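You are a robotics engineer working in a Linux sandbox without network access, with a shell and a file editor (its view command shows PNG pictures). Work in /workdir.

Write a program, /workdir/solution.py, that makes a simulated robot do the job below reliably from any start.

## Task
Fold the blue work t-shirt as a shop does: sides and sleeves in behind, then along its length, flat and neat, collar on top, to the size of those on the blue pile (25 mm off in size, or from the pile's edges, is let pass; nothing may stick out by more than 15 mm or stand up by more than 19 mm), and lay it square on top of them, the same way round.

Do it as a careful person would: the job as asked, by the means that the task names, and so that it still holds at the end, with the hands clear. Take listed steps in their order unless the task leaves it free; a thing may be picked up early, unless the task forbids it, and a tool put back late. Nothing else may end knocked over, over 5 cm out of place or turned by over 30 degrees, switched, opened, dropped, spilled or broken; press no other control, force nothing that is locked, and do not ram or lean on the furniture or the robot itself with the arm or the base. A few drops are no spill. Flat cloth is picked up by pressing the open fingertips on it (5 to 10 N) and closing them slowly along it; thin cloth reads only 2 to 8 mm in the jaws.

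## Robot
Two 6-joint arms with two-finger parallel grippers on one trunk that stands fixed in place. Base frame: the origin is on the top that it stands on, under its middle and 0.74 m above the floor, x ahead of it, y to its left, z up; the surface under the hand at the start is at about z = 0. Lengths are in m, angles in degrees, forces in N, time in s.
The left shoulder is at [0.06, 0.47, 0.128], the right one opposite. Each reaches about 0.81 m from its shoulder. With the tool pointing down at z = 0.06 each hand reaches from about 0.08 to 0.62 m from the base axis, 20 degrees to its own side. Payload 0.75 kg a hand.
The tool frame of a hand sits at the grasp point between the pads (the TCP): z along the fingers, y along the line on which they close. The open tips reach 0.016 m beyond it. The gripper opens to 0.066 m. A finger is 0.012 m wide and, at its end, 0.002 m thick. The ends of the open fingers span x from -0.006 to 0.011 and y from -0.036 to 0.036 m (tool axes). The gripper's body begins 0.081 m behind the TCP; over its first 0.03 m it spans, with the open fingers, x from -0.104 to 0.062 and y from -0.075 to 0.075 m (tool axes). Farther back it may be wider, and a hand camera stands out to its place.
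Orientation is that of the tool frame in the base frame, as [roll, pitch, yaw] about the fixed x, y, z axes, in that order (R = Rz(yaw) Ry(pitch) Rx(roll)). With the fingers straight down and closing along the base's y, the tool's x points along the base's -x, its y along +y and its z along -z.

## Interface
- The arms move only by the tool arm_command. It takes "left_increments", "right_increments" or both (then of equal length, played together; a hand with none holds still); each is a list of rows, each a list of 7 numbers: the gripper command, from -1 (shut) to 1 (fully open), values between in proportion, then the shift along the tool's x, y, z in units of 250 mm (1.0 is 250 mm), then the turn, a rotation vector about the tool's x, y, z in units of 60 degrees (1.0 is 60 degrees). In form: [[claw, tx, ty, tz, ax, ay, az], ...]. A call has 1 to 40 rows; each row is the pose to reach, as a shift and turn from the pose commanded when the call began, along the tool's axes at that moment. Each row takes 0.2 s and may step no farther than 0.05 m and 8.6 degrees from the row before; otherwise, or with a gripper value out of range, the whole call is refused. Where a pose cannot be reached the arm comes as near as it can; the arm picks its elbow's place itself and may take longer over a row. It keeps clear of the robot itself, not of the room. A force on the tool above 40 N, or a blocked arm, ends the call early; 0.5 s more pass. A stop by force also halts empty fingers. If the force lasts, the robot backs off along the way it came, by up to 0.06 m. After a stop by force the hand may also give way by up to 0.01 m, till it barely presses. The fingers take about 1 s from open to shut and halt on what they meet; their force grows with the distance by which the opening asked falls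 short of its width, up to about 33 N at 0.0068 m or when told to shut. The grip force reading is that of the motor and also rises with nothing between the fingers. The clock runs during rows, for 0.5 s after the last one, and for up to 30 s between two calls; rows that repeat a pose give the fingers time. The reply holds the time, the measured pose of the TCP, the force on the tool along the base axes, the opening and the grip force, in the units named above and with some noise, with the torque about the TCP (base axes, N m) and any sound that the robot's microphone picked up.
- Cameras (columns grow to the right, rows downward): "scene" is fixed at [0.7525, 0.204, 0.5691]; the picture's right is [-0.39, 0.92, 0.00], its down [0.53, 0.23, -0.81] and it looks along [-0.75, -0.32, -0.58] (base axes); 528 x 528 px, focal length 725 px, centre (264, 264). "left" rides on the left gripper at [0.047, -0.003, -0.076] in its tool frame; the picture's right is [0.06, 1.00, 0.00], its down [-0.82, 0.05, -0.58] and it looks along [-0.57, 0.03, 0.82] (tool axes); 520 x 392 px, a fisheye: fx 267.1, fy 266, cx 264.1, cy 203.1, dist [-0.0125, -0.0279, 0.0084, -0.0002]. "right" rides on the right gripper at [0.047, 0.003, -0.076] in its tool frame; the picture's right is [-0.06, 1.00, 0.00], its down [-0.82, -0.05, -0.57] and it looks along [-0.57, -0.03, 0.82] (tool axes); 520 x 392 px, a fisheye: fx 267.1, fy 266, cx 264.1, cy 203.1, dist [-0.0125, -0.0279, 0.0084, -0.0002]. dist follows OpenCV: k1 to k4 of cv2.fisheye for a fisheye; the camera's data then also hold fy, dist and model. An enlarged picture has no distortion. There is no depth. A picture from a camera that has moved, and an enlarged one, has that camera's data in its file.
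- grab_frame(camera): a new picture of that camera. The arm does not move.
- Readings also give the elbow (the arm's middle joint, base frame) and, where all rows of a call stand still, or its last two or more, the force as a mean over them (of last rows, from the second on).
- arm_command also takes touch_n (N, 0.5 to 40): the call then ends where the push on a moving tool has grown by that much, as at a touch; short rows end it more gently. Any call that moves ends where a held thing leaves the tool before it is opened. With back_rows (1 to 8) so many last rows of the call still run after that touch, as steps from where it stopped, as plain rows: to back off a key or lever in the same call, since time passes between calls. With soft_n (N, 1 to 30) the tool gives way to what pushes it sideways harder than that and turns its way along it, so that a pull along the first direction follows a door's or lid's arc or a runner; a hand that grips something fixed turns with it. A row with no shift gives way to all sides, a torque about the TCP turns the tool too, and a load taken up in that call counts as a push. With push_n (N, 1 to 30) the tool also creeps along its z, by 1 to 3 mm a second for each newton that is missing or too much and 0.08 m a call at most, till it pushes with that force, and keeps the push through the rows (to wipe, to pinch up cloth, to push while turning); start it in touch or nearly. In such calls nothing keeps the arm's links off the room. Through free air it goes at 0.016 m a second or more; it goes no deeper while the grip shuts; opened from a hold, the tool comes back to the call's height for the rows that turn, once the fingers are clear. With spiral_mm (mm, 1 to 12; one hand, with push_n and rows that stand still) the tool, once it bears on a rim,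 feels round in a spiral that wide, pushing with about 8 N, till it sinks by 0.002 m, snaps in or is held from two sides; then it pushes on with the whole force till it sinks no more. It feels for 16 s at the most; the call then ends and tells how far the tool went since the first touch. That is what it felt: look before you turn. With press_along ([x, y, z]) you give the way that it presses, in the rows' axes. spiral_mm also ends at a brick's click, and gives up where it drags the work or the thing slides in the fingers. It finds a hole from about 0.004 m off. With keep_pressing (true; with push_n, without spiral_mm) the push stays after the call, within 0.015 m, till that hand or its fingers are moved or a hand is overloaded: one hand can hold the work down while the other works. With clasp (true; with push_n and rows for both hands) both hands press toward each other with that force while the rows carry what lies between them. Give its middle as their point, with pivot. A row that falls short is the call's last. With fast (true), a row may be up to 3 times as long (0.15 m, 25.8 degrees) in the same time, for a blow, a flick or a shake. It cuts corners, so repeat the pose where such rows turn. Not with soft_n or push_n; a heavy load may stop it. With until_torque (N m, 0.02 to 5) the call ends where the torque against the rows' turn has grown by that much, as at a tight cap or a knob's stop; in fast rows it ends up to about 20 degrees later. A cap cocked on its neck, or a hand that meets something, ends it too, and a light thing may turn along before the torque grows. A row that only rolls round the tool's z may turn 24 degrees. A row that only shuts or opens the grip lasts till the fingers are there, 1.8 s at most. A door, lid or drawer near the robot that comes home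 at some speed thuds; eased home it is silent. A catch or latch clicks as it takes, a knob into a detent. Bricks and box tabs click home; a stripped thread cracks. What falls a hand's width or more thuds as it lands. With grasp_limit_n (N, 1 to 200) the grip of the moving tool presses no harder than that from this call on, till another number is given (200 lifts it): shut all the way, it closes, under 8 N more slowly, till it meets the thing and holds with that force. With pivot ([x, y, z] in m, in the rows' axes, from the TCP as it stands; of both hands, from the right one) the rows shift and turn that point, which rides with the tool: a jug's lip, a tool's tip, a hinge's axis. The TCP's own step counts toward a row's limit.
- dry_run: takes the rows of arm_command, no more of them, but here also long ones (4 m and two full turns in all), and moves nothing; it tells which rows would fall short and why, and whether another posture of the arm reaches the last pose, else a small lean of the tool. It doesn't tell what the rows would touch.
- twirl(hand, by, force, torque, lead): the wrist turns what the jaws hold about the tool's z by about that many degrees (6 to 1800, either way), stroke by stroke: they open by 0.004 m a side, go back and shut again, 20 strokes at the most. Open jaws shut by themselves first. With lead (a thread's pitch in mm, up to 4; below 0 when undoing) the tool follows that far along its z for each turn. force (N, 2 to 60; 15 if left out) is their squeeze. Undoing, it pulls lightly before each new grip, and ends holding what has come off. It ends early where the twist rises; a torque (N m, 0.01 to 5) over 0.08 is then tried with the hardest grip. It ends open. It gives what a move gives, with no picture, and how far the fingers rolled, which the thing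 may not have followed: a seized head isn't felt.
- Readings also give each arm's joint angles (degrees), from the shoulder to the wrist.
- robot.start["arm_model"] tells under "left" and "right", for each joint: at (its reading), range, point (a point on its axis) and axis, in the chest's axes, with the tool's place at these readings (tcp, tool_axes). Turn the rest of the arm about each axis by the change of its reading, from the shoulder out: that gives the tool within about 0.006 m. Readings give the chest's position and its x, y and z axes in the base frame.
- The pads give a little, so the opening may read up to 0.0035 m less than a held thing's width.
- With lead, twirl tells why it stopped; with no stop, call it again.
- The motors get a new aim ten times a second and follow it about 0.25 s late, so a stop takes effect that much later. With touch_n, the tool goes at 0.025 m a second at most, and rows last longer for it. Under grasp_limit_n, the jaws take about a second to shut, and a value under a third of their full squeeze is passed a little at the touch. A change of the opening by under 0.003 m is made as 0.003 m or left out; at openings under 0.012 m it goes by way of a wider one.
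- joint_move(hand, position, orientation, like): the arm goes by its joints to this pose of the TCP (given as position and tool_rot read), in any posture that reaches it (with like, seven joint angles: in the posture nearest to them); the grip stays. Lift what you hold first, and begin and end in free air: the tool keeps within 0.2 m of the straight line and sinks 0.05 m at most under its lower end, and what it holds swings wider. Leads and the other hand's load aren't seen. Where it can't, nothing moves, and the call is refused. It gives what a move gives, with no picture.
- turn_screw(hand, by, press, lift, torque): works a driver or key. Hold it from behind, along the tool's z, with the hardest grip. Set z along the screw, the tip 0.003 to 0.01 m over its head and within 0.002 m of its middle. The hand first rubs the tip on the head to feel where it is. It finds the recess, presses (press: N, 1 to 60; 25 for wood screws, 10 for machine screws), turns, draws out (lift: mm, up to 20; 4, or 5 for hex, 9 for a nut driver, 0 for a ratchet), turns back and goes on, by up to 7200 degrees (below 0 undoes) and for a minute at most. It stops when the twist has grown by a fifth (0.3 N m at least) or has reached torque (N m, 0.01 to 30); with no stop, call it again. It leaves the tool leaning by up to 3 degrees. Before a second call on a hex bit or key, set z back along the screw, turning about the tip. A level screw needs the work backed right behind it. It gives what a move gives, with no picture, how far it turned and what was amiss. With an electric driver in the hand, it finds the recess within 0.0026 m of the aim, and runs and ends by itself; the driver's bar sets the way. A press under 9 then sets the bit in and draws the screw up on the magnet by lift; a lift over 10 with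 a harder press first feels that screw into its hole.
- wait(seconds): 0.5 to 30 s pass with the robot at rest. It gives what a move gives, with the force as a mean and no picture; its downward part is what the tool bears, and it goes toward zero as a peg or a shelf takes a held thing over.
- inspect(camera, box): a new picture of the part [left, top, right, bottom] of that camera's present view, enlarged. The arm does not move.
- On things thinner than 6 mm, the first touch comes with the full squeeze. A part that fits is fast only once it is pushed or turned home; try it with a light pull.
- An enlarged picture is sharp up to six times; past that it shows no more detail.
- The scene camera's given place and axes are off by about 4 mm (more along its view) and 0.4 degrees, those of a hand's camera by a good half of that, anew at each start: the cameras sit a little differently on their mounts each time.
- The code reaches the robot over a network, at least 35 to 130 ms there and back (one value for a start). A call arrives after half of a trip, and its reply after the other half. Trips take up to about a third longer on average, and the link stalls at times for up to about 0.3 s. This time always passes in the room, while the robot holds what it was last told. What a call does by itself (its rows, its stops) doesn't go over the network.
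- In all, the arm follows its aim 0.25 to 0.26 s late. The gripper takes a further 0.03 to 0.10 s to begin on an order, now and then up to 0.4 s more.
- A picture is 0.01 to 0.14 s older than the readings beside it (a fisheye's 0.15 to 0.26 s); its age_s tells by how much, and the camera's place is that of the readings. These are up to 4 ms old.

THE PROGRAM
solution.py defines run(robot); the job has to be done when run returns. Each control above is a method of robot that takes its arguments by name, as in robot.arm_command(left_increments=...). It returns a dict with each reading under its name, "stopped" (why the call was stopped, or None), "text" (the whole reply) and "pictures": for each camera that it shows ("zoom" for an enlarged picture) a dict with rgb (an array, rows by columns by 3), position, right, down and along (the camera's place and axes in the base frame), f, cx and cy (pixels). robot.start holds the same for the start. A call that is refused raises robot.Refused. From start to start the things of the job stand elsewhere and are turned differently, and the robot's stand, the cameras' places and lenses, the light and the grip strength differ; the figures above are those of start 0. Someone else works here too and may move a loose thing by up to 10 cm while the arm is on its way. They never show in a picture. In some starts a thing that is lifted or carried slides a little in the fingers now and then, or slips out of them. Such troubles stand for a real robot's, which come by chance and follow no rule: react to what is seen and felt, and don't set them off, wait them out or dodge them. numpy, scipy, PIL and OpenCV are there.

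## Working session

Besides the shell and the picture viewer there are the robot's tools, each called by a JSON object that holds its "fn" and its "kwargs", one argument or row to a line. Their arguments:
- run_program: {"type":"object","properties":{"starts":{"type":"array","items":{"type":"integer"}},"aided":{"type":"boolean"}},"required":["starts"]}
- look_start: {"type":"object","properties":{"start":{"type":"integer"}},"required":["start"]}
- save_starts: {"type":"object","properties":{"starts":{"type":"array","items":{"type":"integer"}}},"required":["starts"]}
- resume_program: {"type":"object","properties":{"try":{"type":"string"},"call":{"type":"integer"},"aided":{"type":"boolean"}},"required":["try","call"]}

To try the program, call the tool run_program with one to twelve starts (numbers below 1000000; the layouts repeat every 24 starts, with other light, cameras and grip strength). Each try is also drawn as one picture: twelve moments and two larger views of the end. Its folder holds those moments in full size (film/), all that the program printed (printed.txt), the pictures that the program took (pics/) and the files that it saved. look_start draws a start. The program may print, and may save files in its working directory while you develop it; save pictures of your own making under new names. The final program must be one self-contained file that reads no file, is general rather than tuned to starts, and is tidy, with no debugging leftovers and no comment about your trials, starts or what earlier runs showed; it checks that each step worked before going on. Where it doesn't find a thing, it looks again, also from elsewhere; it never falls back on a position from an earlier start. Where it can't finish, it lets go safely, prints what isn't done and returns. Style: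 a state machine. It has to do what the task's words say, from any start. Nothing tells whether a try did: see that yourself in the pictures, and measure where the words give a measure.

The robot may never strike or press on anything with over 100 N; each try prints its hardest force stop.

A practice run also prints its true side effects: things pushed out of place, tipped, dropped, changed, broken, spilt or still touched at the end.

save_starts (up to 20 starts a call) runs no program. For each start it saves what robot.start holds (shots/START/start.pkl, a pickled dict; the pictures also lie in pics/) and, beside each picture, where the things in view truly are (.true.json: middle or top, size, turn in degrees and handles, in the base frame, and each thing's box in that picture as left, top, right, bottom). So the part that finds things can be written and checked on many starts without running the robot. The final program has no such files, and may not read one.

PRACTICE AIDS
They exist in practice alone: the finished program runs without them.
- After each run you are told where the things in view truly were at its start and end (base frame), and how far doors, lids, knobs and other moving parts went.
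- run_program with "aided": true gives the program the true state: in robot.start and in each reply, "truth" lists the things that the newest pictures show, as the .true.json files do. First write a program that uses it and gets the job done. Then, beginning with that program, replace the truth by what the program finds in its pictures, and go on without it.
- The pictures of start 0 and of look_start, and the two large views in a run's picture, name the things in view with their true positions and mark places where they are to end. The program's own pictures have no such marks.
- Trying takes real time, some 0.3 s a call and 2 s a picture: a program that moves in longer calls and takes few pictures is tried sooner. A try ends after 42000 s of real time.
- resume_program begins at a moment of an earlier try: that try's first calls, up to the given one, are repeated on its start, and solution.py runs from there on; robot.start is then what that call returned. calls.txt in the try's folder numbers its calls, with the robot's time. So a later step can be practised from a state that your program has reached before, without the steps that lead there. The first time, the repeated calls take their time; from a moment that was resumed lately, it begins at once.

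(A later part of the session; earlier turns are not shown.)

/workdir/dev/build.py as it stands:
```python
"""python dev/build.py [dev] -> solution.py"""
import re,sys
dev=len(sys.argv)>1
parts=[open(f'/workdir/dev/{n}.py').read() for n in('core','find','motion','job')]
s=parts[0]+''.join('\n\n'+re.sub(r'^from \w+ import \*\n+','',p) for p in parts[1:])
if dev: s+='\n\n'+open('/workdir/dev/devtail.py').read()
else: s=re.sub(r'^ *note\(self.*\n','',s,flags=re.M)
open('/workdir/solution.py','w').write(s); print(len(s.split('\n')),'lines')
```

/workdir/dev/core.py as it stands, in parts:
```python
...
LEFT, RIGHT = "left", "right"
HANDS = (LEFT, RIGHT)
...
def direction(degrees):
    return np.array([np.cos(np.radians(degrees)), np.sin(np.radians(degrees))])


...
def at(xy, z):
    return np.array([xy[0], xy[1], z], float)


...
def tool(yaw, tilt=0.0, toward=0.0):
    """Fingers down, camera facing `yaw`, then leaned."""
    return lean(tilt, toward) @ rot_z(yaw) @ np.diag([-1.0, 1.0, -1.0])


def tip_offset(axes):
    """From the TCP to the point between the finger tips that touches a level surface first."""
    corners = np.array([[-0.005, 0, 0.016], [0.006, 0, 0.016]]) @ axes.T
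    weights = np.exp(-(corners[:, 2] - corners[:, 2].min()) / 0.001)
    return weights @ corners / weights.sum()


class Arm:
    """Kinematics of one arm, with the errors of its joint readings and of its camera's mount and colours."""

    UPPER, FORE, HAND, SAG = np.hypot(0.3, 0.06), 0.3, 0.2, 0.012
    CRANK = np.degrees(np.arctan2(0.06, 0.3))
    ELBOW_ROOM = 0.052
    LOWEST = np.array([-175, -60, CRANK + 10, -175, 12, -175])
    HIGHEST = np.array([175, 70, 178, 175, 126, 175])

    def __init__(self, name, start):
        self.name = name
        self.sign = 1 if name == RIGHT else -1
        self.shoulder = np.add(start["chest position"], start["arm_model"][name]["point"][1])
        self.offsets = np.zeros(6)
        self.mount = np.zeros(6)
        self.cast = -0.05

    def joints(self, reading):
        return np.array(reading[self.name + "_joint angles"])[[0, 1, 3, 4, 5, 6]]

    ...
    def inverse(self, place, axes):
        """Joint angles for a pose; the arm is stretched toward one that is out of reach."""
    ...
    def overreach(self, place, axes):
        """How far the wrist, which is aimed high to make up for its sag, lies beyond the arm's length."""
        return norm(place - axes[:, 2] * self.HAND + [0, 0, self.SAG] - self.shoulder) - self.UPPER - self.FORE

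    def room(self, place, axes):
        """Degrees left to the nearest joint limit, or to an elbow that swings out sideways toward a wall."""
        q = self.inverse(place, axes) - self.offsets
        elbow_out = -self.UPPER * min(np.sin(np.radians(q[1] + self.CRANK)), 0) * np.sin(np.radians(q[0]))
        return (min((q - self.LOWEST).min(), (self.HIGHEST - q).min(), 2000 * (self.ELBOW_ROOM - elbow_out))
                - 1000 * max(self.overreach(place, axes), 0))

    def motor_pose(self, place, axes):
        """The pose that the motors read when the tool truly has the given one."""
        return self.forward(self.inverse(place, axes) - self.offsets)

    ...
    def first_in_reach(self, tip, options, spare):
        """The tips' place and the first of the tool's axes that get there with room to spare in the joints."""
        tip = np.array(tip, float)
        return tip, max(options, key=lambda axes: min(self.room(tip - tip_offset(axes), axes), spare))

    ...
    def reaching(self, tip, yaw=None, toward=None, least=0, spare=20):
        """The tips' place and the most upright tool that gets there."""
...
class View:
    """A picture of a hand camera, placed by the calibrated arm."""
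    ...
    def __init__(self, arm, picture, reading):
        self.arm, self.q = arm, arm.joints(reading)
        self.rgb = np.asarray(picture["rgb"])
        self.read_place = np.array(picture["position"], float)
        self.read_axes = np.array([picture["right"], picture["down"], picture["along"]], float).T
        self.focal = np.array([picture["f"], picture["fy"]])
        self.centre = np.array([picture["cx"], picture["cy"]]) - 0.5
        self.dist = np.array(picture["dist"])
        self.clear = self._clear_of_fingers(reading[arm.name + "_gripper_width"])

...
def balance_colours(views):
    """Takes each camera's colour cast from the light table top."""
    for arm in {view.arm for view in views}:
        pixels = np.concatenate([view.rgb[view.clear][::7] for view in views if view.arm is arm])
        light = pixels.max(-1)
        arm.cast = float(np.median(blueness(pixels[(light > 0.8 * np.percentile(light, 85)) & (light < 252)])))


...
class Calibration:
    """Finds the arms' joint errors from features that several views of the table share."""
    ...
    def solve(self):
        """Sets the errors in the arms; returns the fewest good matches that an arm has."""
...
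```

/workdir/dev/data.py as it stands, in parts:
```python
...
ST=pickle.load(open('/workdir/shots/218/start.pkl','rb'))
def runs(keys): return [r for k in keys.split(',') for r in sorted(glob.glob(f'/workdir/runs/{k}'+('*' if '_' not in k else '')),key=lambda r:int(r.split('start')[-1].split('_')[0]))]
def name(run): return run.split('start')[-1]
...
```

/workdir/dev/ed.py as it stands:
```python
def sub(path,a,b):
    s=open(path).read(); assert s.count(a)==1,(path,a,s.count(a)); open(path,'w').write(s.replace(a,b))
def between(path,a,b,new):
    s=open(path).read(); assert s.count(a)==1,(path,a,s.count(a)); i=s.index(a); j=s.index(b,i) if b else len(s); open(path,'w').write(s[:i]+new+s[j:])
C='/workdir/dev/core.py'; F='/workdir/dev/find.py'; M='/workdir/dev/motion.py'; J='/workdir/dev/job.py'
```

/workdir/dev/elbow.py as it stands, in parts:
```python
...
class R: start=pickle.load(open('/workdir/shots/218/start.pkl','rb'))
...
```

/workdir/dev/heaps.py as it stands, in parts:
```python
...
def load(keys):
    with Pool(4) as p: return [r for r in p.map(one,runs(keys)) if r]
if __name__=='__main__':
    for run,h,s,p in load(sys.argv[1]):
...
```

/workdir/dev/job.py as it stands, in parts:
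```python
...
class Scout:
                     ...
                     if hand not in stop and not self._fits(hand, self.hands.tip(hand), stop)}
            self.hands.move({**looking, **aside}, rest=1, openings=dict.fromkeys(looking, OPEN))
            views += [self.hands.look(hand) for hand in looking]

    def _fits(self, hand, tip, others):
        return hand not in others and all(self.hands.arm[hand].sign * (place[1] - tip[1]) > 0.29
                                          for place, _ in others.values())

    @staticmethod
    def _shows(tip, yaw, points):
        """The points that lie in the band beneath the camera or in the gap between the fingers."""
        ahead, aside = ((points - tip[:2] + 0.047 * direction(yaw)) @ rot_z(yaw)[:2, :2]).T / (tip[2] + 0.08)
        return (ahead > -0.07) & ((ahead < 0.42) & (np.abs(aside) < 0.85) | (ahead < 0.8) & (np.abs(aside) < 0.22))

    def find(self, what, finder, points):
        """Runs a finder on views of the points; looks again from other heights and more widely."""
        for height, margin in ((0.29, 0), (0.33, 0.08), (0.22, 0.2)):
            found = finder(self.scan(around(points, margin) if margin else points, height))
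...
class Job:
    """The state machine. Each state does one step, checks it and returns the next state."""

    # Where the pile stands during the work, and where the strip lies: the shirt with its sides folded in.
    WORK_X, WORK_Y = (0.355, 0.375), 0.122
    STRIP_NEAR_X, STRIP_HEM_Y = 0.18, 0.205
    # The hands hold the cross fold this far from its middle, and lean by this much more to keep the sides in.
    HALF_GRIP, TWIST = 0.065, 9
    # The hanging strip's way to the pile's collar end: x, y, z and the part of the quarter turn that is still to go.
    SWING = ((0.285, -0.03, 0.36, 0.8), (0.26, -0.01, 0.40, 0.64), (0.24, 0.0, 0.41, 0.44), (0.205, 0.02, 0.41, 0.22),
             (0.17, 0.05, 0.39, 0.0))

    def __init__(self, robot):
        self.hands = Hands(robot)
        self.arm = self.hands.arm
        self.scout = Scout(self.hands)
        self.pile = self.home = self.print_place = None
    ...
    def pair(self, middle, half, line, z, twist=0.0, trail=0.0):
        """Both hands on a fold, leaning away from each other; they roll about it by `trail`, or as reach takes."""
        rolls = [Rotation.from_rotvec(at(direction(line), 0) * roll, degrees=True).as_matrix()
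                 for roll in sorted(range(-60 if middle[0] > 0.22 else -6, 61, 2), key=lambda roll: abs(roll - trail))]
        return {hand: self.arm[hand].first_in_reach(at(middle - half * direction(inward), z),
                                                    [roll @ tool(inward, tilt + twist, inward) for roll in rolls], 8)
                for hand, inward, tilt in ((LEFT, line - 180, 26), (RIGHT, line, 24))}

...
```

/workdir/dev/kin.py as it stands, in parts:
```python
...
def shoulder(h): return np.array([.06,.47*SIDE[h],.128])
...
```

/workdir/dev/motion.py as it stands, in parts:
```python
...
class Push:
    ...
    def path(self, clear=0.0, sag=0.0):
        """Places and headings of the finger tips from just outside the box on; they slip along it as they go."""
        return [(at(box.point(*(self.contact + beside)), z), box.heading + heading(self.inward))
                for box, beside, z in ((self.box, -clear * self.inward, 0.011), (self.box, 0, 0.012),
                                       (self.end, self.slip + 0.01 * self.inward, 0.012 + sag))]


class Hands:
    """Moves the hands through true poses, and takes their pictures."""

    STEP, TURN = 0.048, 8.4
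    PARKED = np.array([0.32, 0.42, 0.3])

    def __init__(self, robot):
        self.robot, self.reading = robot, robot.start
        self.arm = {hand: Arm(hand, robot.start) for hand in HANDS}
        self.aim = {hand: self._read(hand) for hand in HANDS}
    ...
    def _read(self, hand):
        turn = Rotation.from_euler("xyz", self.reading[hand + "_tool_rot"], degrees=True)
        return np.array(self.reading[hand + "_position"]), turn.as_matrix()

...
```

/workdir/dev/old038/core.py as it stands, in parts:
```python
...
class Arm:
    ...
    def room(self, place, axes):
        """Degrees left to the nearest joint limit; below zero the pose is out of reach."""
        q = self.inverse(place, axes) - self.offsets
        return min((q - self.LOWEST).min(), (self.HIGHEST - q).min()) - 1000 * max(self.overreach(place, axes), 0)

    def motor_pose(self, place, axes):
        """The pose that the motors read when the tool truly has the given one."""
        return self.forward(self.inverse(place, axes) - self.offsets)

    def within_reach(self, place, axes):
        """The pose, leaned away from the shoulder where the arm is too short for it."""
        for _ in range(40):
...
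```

View /workdir/runs/039_start700/film.png

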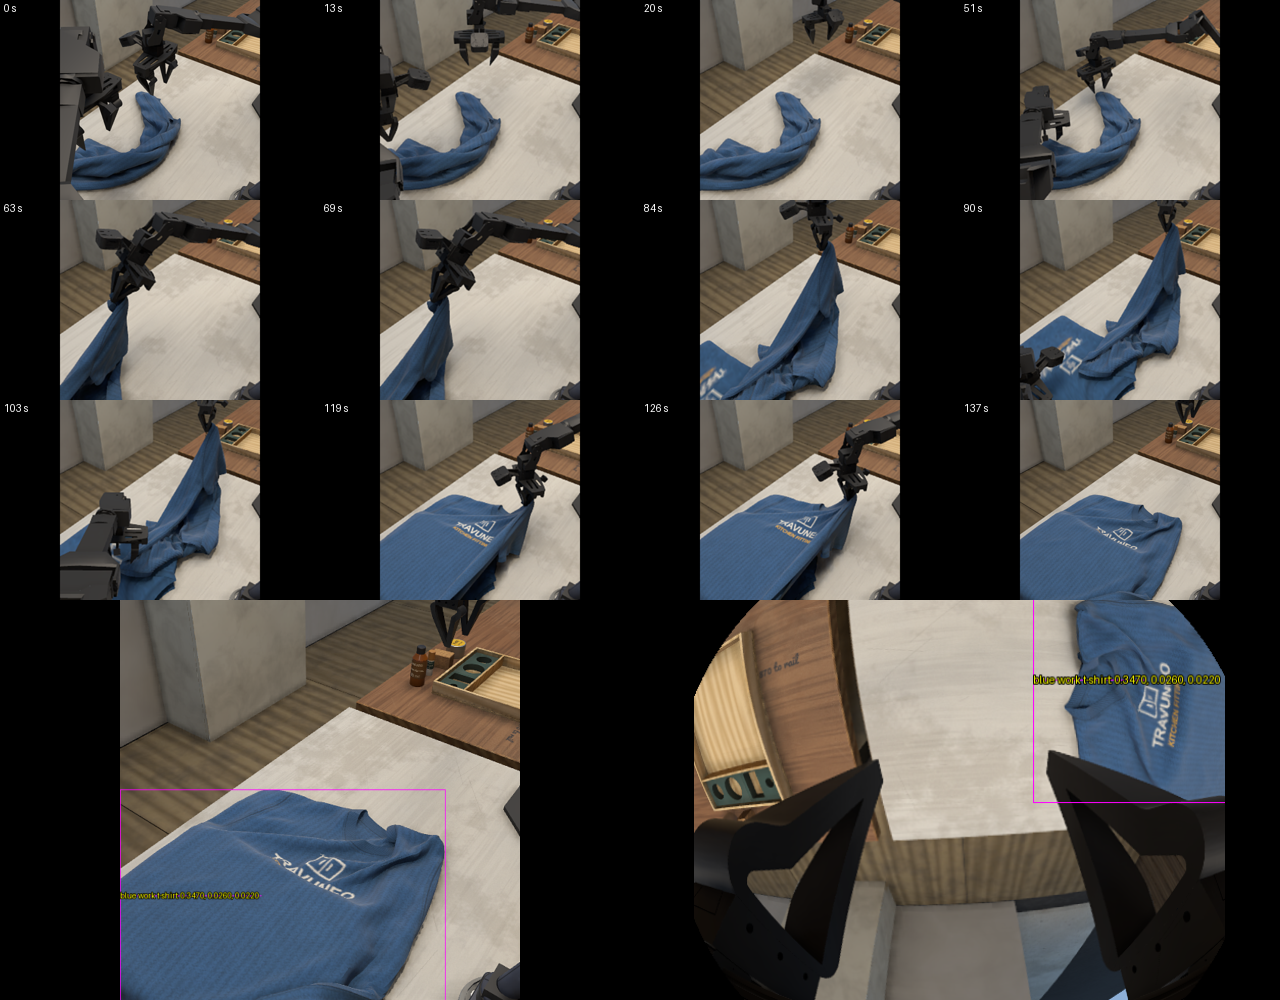

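View /workdir/runs/039_start707/film.png

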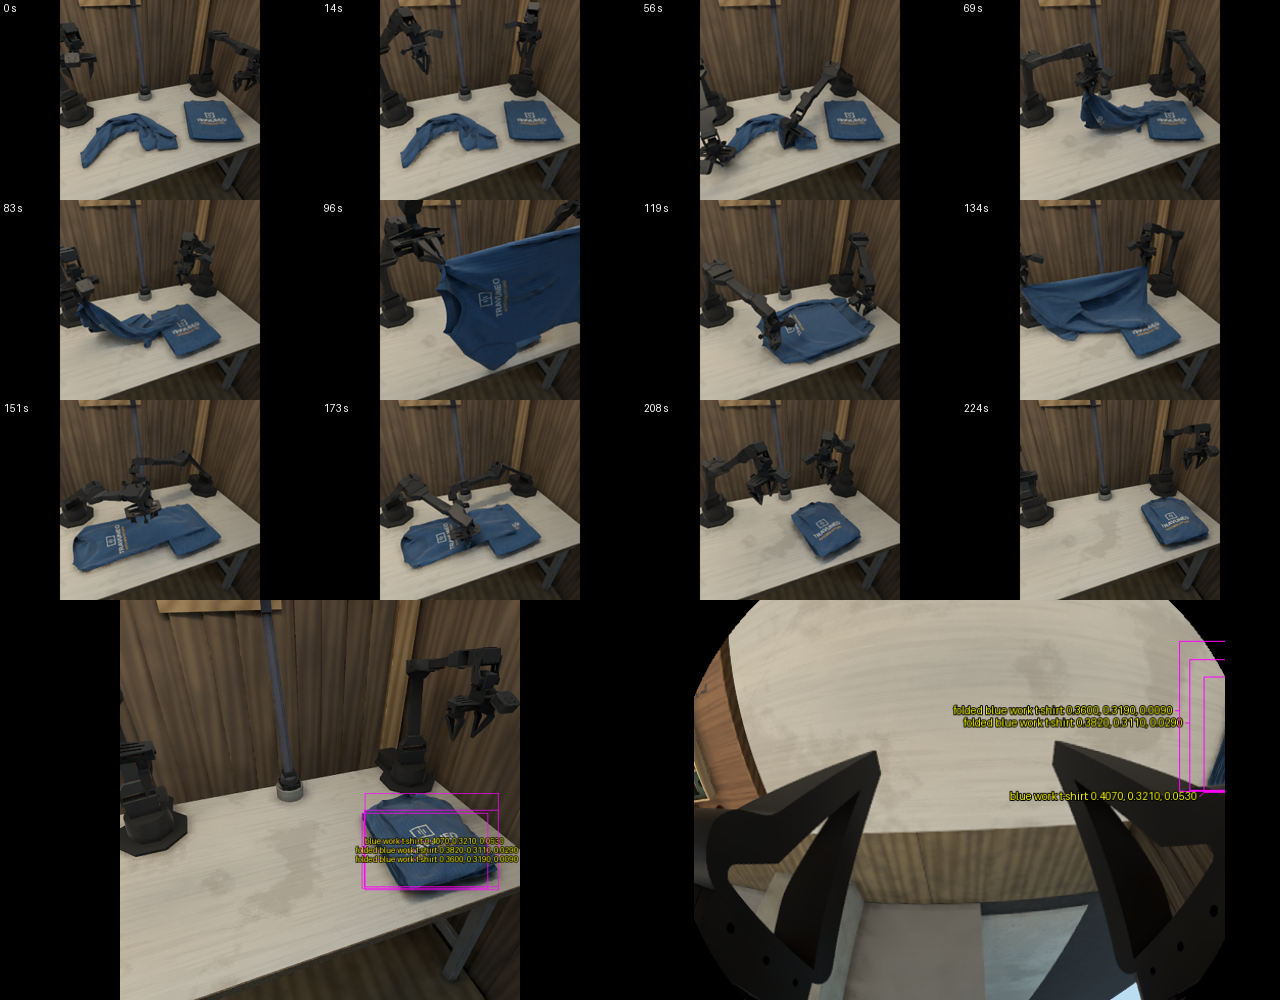

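```bash
cd /workdir && cat > /tmp/t.py <<'E'
import sys; sys.path.insert(0,'/workdir/dev')
from data import *
a=Arm(LEFT,ST)
for off in(0,-2,2):
  a.offsets[0]=off
  for er in(.052,9):
    a.ELBOW_ROOM=er
    for p in((.225,.39,.18),(.208,.393,.1),(.24,.42,.19)):
        t,A=a.reaching(p); print(off,er,p,'tilt %.0f'%np.degrees(np.arccos(-A[2,2])),a.inverse(t-tip_offset(A),A).round(),'room %.0f'%a.room(t-tip_offset(A),A))
E
python /tmp/t.py
```

```text
0 0.052 (0.225, 0.39, 0.18) tilt 0 [ 26. -34. 126.  -0.  87.  -0.] room 3
0 0.052 (0.208, 0.393, 0.1) tilt 0 [ 27. -34. 142.  -0.  72.  -0.] room -4
0 0.052 (0.24, 0.42, 0.19) tilt 0 [ 16. -33. 124.  -0.  89.   0.] room 27
0 9 (0.225, 0.39, 0.18) tilt 0 [ 26. -34. 126.  -0.  87.  -0.] room 26
0 9 (0.208, 0.393, 0.1) tilt 0 [ 27. -34. 142.  -0.  72.  -0.] room 26
0 9 (0.24, 0.42, 0.19) tilt 0 [ 16. -33. 124.  -0.  89.   0.] room 27
-2 0.052 (0.225, 0.39, 0.18) tilt 0 [ 26. -34. 126.  -0.  87.  -0.] room -4
-2 0.052 (0.208, 0.393, 0.1) tilt 70 [-153.  -57.  180.    0.  127. -180.] room -5
-2 0.052 (0.24, 0.42, 0.19) tilt 0 [ 16. -33. 124.  -0.  89.   0.] room 27
-2 9 (0.225, 0.39, 0.18) tilt 0 [ 26. -34. 126.  -0.  87.  -0.] room 26
-2 9 (0.208, 0.393, 0.1) tilt 0 [ 27. -34. 142.  -0.  72.  -0.] room 26
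-2 9 (0.24, 0.42, 0.19) tilt 0 [ 16. -33. 124.  -0.  89.   0.] room 27
2 0.052 (0.225, 0.39, 0.18) tilt 0 [ 26. -34. 126.  -0.  87.  -0.] room 10
2 0.052 (0.208, 0.393, 0.1) tilt 0 [ 27. -34. 142.  -0.  72.  -0.] room 3
2 0.052 (0.24, 0.42, 0.19) tilt 0 [ 16. -33. 124.  -0.  89.   0.] room 27
2 9 (0.225, 0.39, 0.18) tilt 0 [ 26. -34. 126.  -0.  87.  -0.] room 26
2 9 (0.208, 0.393, 0.1) tilt 0 [ 27. -34. 142.  -0.  72.  -0.] room 26
2 9 (0.24, 0.42, 0.19) tilt 0 [ 16. -33. 124.  -0.  89.   0.] room 27
```

```bash
cd /workdir && cat > /tmp/e.py <<'E'
import sys; sys.path.insert(0,'/workdir/dev')
from ed import *
between(C,'''        """Degrees left to the nearest joint limit, or''',"    def motor_pose(",'''        """Degrees left to the nearest joint limit; below zero the pose is out of reach."""
        q = self.inverse(place, axes) - self.offsets
        return min((q - self.LOWEST).min(), (self.HIGHEST - q).min()) - 1000 * max(self.overreach(place, axes), 0)

    def elbow_out(self, tip, axes):
        """How far the elbow stands out sideways beyond the shoulder."""
        q = np.radians(self.inverse(tip - tip_offset(axes), axes)[:2] + [0, self.CRANK])
        return -self.UPPER * np.sin(q[0]) * np.sin(q[1])

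''')
sub(C,"    ELBOW_ROOM = 0.052\n","")
between(J,"        return {hand: self.arm[hand].first_in_reach(at(middle - half","    @staticmethod\n    def resting_place",'''        poses = {}
        for hand, inward, tilt in ((LEFT, line - 180, 26), (RIGHT, line, 24)):
            arm, tip = self.arm[hand], at(middle - half * direction(inward), z)
            options = [roll @ tool(inward, tilt + twist, inward) for roll in rolls]
            options.sort(key=lambda axes: max(arm.elbow_out(tip, axes), self.ELBOW_ROOM))
            poses[hand] = arm.first_in_reach(tip, options, 8)
        return poses

''')
sub(J,"    # The hanging strip's way","    ELBOW_ROOM = 0.049  # a wall may stand beside the table\n    # The hanging strip's way")
E
python /tmp/e.py && python dev/build.py dev && sed -i 's/Q=np.array(\[a.inverse(\*r\[.left.\]) for r in rows\])/Q=np.array([a.inverse(*r["left"])+a.offsets for r in rows])/' dev/elbow.py && python dev/elbow.py; cat > dev/un.py <<'E'
"""python dev/un.py 039 : turn an unaided run's pictures into p*.pkl (tags g0,g1,.. by looking group) with calibration"""
import sys,json; sys.path.insert(0,'/workdir/dev')
from data import *
from multiprocessing import Pool
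def mount(h):
    c=ST['pictures'][h]; A=Rotation.from_euler('xyz',ST[h+'_tool_rot'],degrees=True).as_matrix()
    return A.T@np.subtract(c['position'],ST[h+'_position']),A.T@np.array([c['right'],c['down'],c['along']]).T
def convert(run):
    if os.path.exists(run+'/cal.pk'): return
    arms={h:Arm(h,ST) for h in HANDS}; P=[]; g=0; last=None
    for f in sorted(glob.glob(run+'/pics/*t.json')):
        k,h=os.path.basename(f)[:-5].split('_'); k=int(k)
        if k==0: continue
        p=json.load(open(f)); p['rgb']=cv2.imread(f[:-4]+'png')[...,::-1].copy(); t,R=mount(h)
        A=np.array([p['right'],p['down'],p['along']]).T@R.T; q=arms[h].inverse(np.array(p['position'])-A@t,A)
        if last and k-last>3: g+=1
        last=k; p.update(cam=h,n=k,g=g,truth=None,read={h+'_joint angles':np.insert(q,2,0),h+'_gripper_width':.066}); P.append(p)
    V=[View(arms[p['cam']],p,p['read']) for p in P[:20]]; balance_colours(V); n=Calibration(list(arms.values()),V).solve()
    for i,p in enumerate(P): pickle.dump(p,open(f"{run}/p{i:03d}_{'survey' if i<20 else 'g%d'%p['g']}_{p['cam']}.pkl",'wb'))
    pickle.dump({h:(a.offsets,a.mount) for h,a in arms.items()},open(run+'/cal.pk','wb'))
    print(name(run),n,arms[LEFT].offsets.round(1),[(g,[p['n'] for p in P if p['g']==g][0],sum(p['g']==g for p in P)) for g in range(1,g+1)],flush=True)
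if __name__=='__main__':
    cv2.setNumThreads(1)
    for r in runs(sys.argv[1]): convert(r)
E
nproc; time python dev/un.py 039; cat dev/fz.py; sed -n '50,80p' runs/039_start707/calls.txt
```

```text
1453 lines
0.32 0.1 -15 elbow [0.012 0.513 0.427] row 33 of 58 minx 0.012 max roll [24. 26.] pinch roll [0. 0.]
0.32 0.1 0 elbow [0.02  0.519 0.427] row 34 of 57 minx 0.020 max roll [37. 20.] pinch roll [0. 0.]
0.32 0.1 9 elbow [0.03  0.519 0.429] row 28 of 57 minx 0.028 max roll [38. 22.] pinch roll [0. 0.]
0.32 0.14 -15 elbow [-0.002  0.518  0.424] row 29 of 59 minx -0.013 max roll [25. 33.] pinch roll [0. 0.]
0.32 0.14 0 elbow [0.011 0.519 0.426] row 27 of 57 minx 0.002 max roll [38. 24.] pinch roll [0. 0.]
0.32 0.14 9 elbow [0.011 0.522 0.425] row 30 of 60 minx 0.006 max roll [46. 27.] pinch roll [0. 0.]
0.345 0.1 -15 elbow [0.024 0.498 0.43 ] row 33 of 58 minx 0.024 max roll [25. 25.] pinch roll [0. 0.]
0.345 0.1 0 elbow [0.022 0.519 0.427] row 31 of 56 minx 0.022 max roll [23. 25.] pinch roll [0. 0.]
0.345 0.1 9 elbow [0.031 0.518 0.429] row 30 of 55 minx 0.031 max roll [27. 28.] pinch roll [0. 0.]
0.345 0.14 -15 elbow [0.014 0.506 0.428] row 28 of 59 minx 0.002 max roll [25. 34.] pinch roll [0. 0.]
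0.345 0.14 0 elbow [0.014 0.519 0.426] row 26 of 56 minx 0.003 max roll [32. 29.] pinch roll [0. 0.]
0.345 0.14 9 elbow [0.022 0.52  0.427] row 27 of 58 minx 0.010 max roll [32. 23.] pinch roll [0. 0.]
0.385 0.1 -15 elbow [0.049 0.477 0.434] row 33 of 58 minx 0.049 max roll [25. 25.] pinch roll [0. 0.]
0.385 0.1 0 elbow [0.034 0.495 0.432] row 31 of 56 minx 0.034 max roll [26. 24.] pinch roll [0. 0.]
0.385 0.1 9 elbow [0.038 0.499 0.432] row 31 of 56 minx 0.038 max roll [19. 25.] pinch roll [0. 0.]
0.385 0.14 -15 elbow [0.037 0.485 0.433] row 30 of 61 minx 0.030 max roll [24. 48.] pinch roll [0. 0.]
0.385 0.14 0 elbow [0.011 0.508 0.428] row 36 of 61 minx 0.011 max roll [23. 45.] pinch roll [0. 0.]
0.385 0.14 9 elbow [0.015 0.518 0.427] row 31 of 56 minx 0.015 max roll [26. 22.] pinch roll [0. 0.]
2
700 823 [-0.3  0.  -0.1 -0.2  1.8  1.6] [(1, 46, 2), (2, 55, 2), (3, 64, 4)]
701 331 [-0.4 -0.3  0.3  0.3 -1.4  1.7] [(1, 45, 2), (2, 54, 2), (3, 63, 4)]
702 651 [ 2.   0.9 -0.4 -6.4 -0.1  1.2] [(1, 46, 1), (2, 53, 4), (3, 67, 5), (4, 89, 6), (5, 111, 6), (6, 142, 4), (7, 154, 2), (8, 162, 2)]
703 504 [ 0.4  0.1  0.6 -2.8  0.1  1.1] [(1, 46, 2), (2, 55, 4), (3, 75, 5), (4, 97, 5), (5, 127, 3), (6, 137, 2)]
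704 1242 [ 0.6  0.3  0.1 -0.1 -0.9  1.8] [(1, 45, 2), (2, 54, 5)]
705 962 [ 1.   0.3 -0.1 -3.7  1.7  1.5] [(1, 45, 2), (2, 54, 2), (3, 63, 5), (4, 86, 4), (5, 105, 5), (6, 133, 4), (7, 145, 2), (8, 154, 2)]
706 992 [-0.4 -0.5  0.1  0.8 -0.6 -0.5] [(1, 45, 2), (2, 54, 3), (3, 65, 4), (4, 85, 6), (5, 107, 6), (6, 136, 4), (7, 147, 2), (8, 155, 2)]
707 735 [-0.2  0.1  0.   2.3  0.9 -3.6] [(1, 45, 1), (2, 52, 4), (3, 73, 5), (4, 94, 5), (5, 128, 4), (6, 140, 1)]
708 844 [-0.9  0.4 -0.5  2.4  1.2  1.9] [(1, 45, 2), (2, 54, 2), (3, 63, 5)]
709 480 [-0.1  0.1  0.8 -1.2 -0.2 -1.3] [(1, 42, 4), (2, 59, 1), (3, 66, 5), (4, 88, 6), (5, 110, 6), (6, 142, 3), (7, 153, 2), (8, 161, 2)]
710 693 [-0.5  0.3 -0.2  1.  -0.7 -4.3] [(1, 42, 3), (2, 56, 2), (3, 65, 4), (4, 86, 6), (5, 108, 6), (6, 137, 4), (7, 149, 2)]
711 1278 [ 0.6  0.7  0.1 -1.5 -0.4 -0.1] [(1, 44, 3), (2, 57, 3), (3, 72, 1), (4, 79, 5), (5, 100, 5), (6, 120, 5), (7, 149, 3), (8, 159, 2), (9, 167, 2)]
"""python dev/fz.py runs tags cols w x0 x1 y0 y1 z : fused hand-camera orthos"""
import sys; sys.path.insert(0,'/workdir/dev')
from data import *
a=sys.argv[1:]; r=[float(x) for x in a[4:]]; w=int(a[3]); res=(r[3]-r[2])/w; ims=[];L=[]
for run in runs(a[0]):
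    for tag in a[1].split(','):
        V,T=views(run,tag)
        if V: ims.append(cam.grid(np.clip(fuse(V,Grid(r[:2],r[2:4],res),r[4])*1.25,0,255).astype(np.uint8),r[:2],r[2:4],res,list(T.values()))); L.append(name(run)+' '+tag)
sheet(ims,'/workdir/viz/s.png',int(a[2]),w,L)
50 84.3 s grab_frame
51 87.7 s arm_command
52 88.6 s arm_command
53 91.2 s arm_command
54 92.1 s arm_command
55 96.5 s arm_command
56 102.5 s arm_command
57 104.0 s arm_command
58 107.6 s arm_command
59 109.6 s arm_command
60 109.7 s grab_frame
61 109.7 s grab_frame
62 111.7 s arm_command
63 111.8 s grab_frame
64 111.8 s grab_frame
65 114.8 s arm_command
66 114.8 s grab_frame
67 119.3 s arm_command
68 120.2 s arm_command
69 125.8 s arm_command
70 127.2 s arm_command
71 131.0 s arm_command
72 134.3 s arm_command
73 137.9 s arm_command
74 139.1 s arm_command
75 140.2 s arm_command
76 142.3 s arm_command
77 142.3 s grab_frame
78 142.3 s grab_frame
79 144.3 s arm_command
80 144.4 s grab_frame
real	2m53.963s
user	3m55.791s
sys	0m0.451s
```

```bash
cd /workdir && cat >> dev/un.py <<'E'
    for r in runs(sys.argv[1]):
        G={}
        for f in sorted(glob.glob(r+'/p*_g*.pkl')): G.setdefault(int(f.split('_g')[-1].split('_')[0]),[]).append(f)
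        both=[g for g in sorted(G) if len({f.split('_')[-1] for f in G[g]})==2 and any(len({f.split('_')[-1] for f in G[k]})==1 and 'left' in G[k][0] for k in G if k<g)]
        for g,tag in zip(both,('up','turn','check')):
            for f in G[g]: os.rename(f,f.replace(f'_g{g}_',f'_{tag}_'))
E
python dev/un.py 039; python dev/fz.py 039 up,turn 4 480 .12 .66 -.52 .5 .005; cp viz/s.png viz/s1.png; python dev/fz.py 039 check 4 440 .1 .6 -.11 .36 .05
```

```text
(no output)
```

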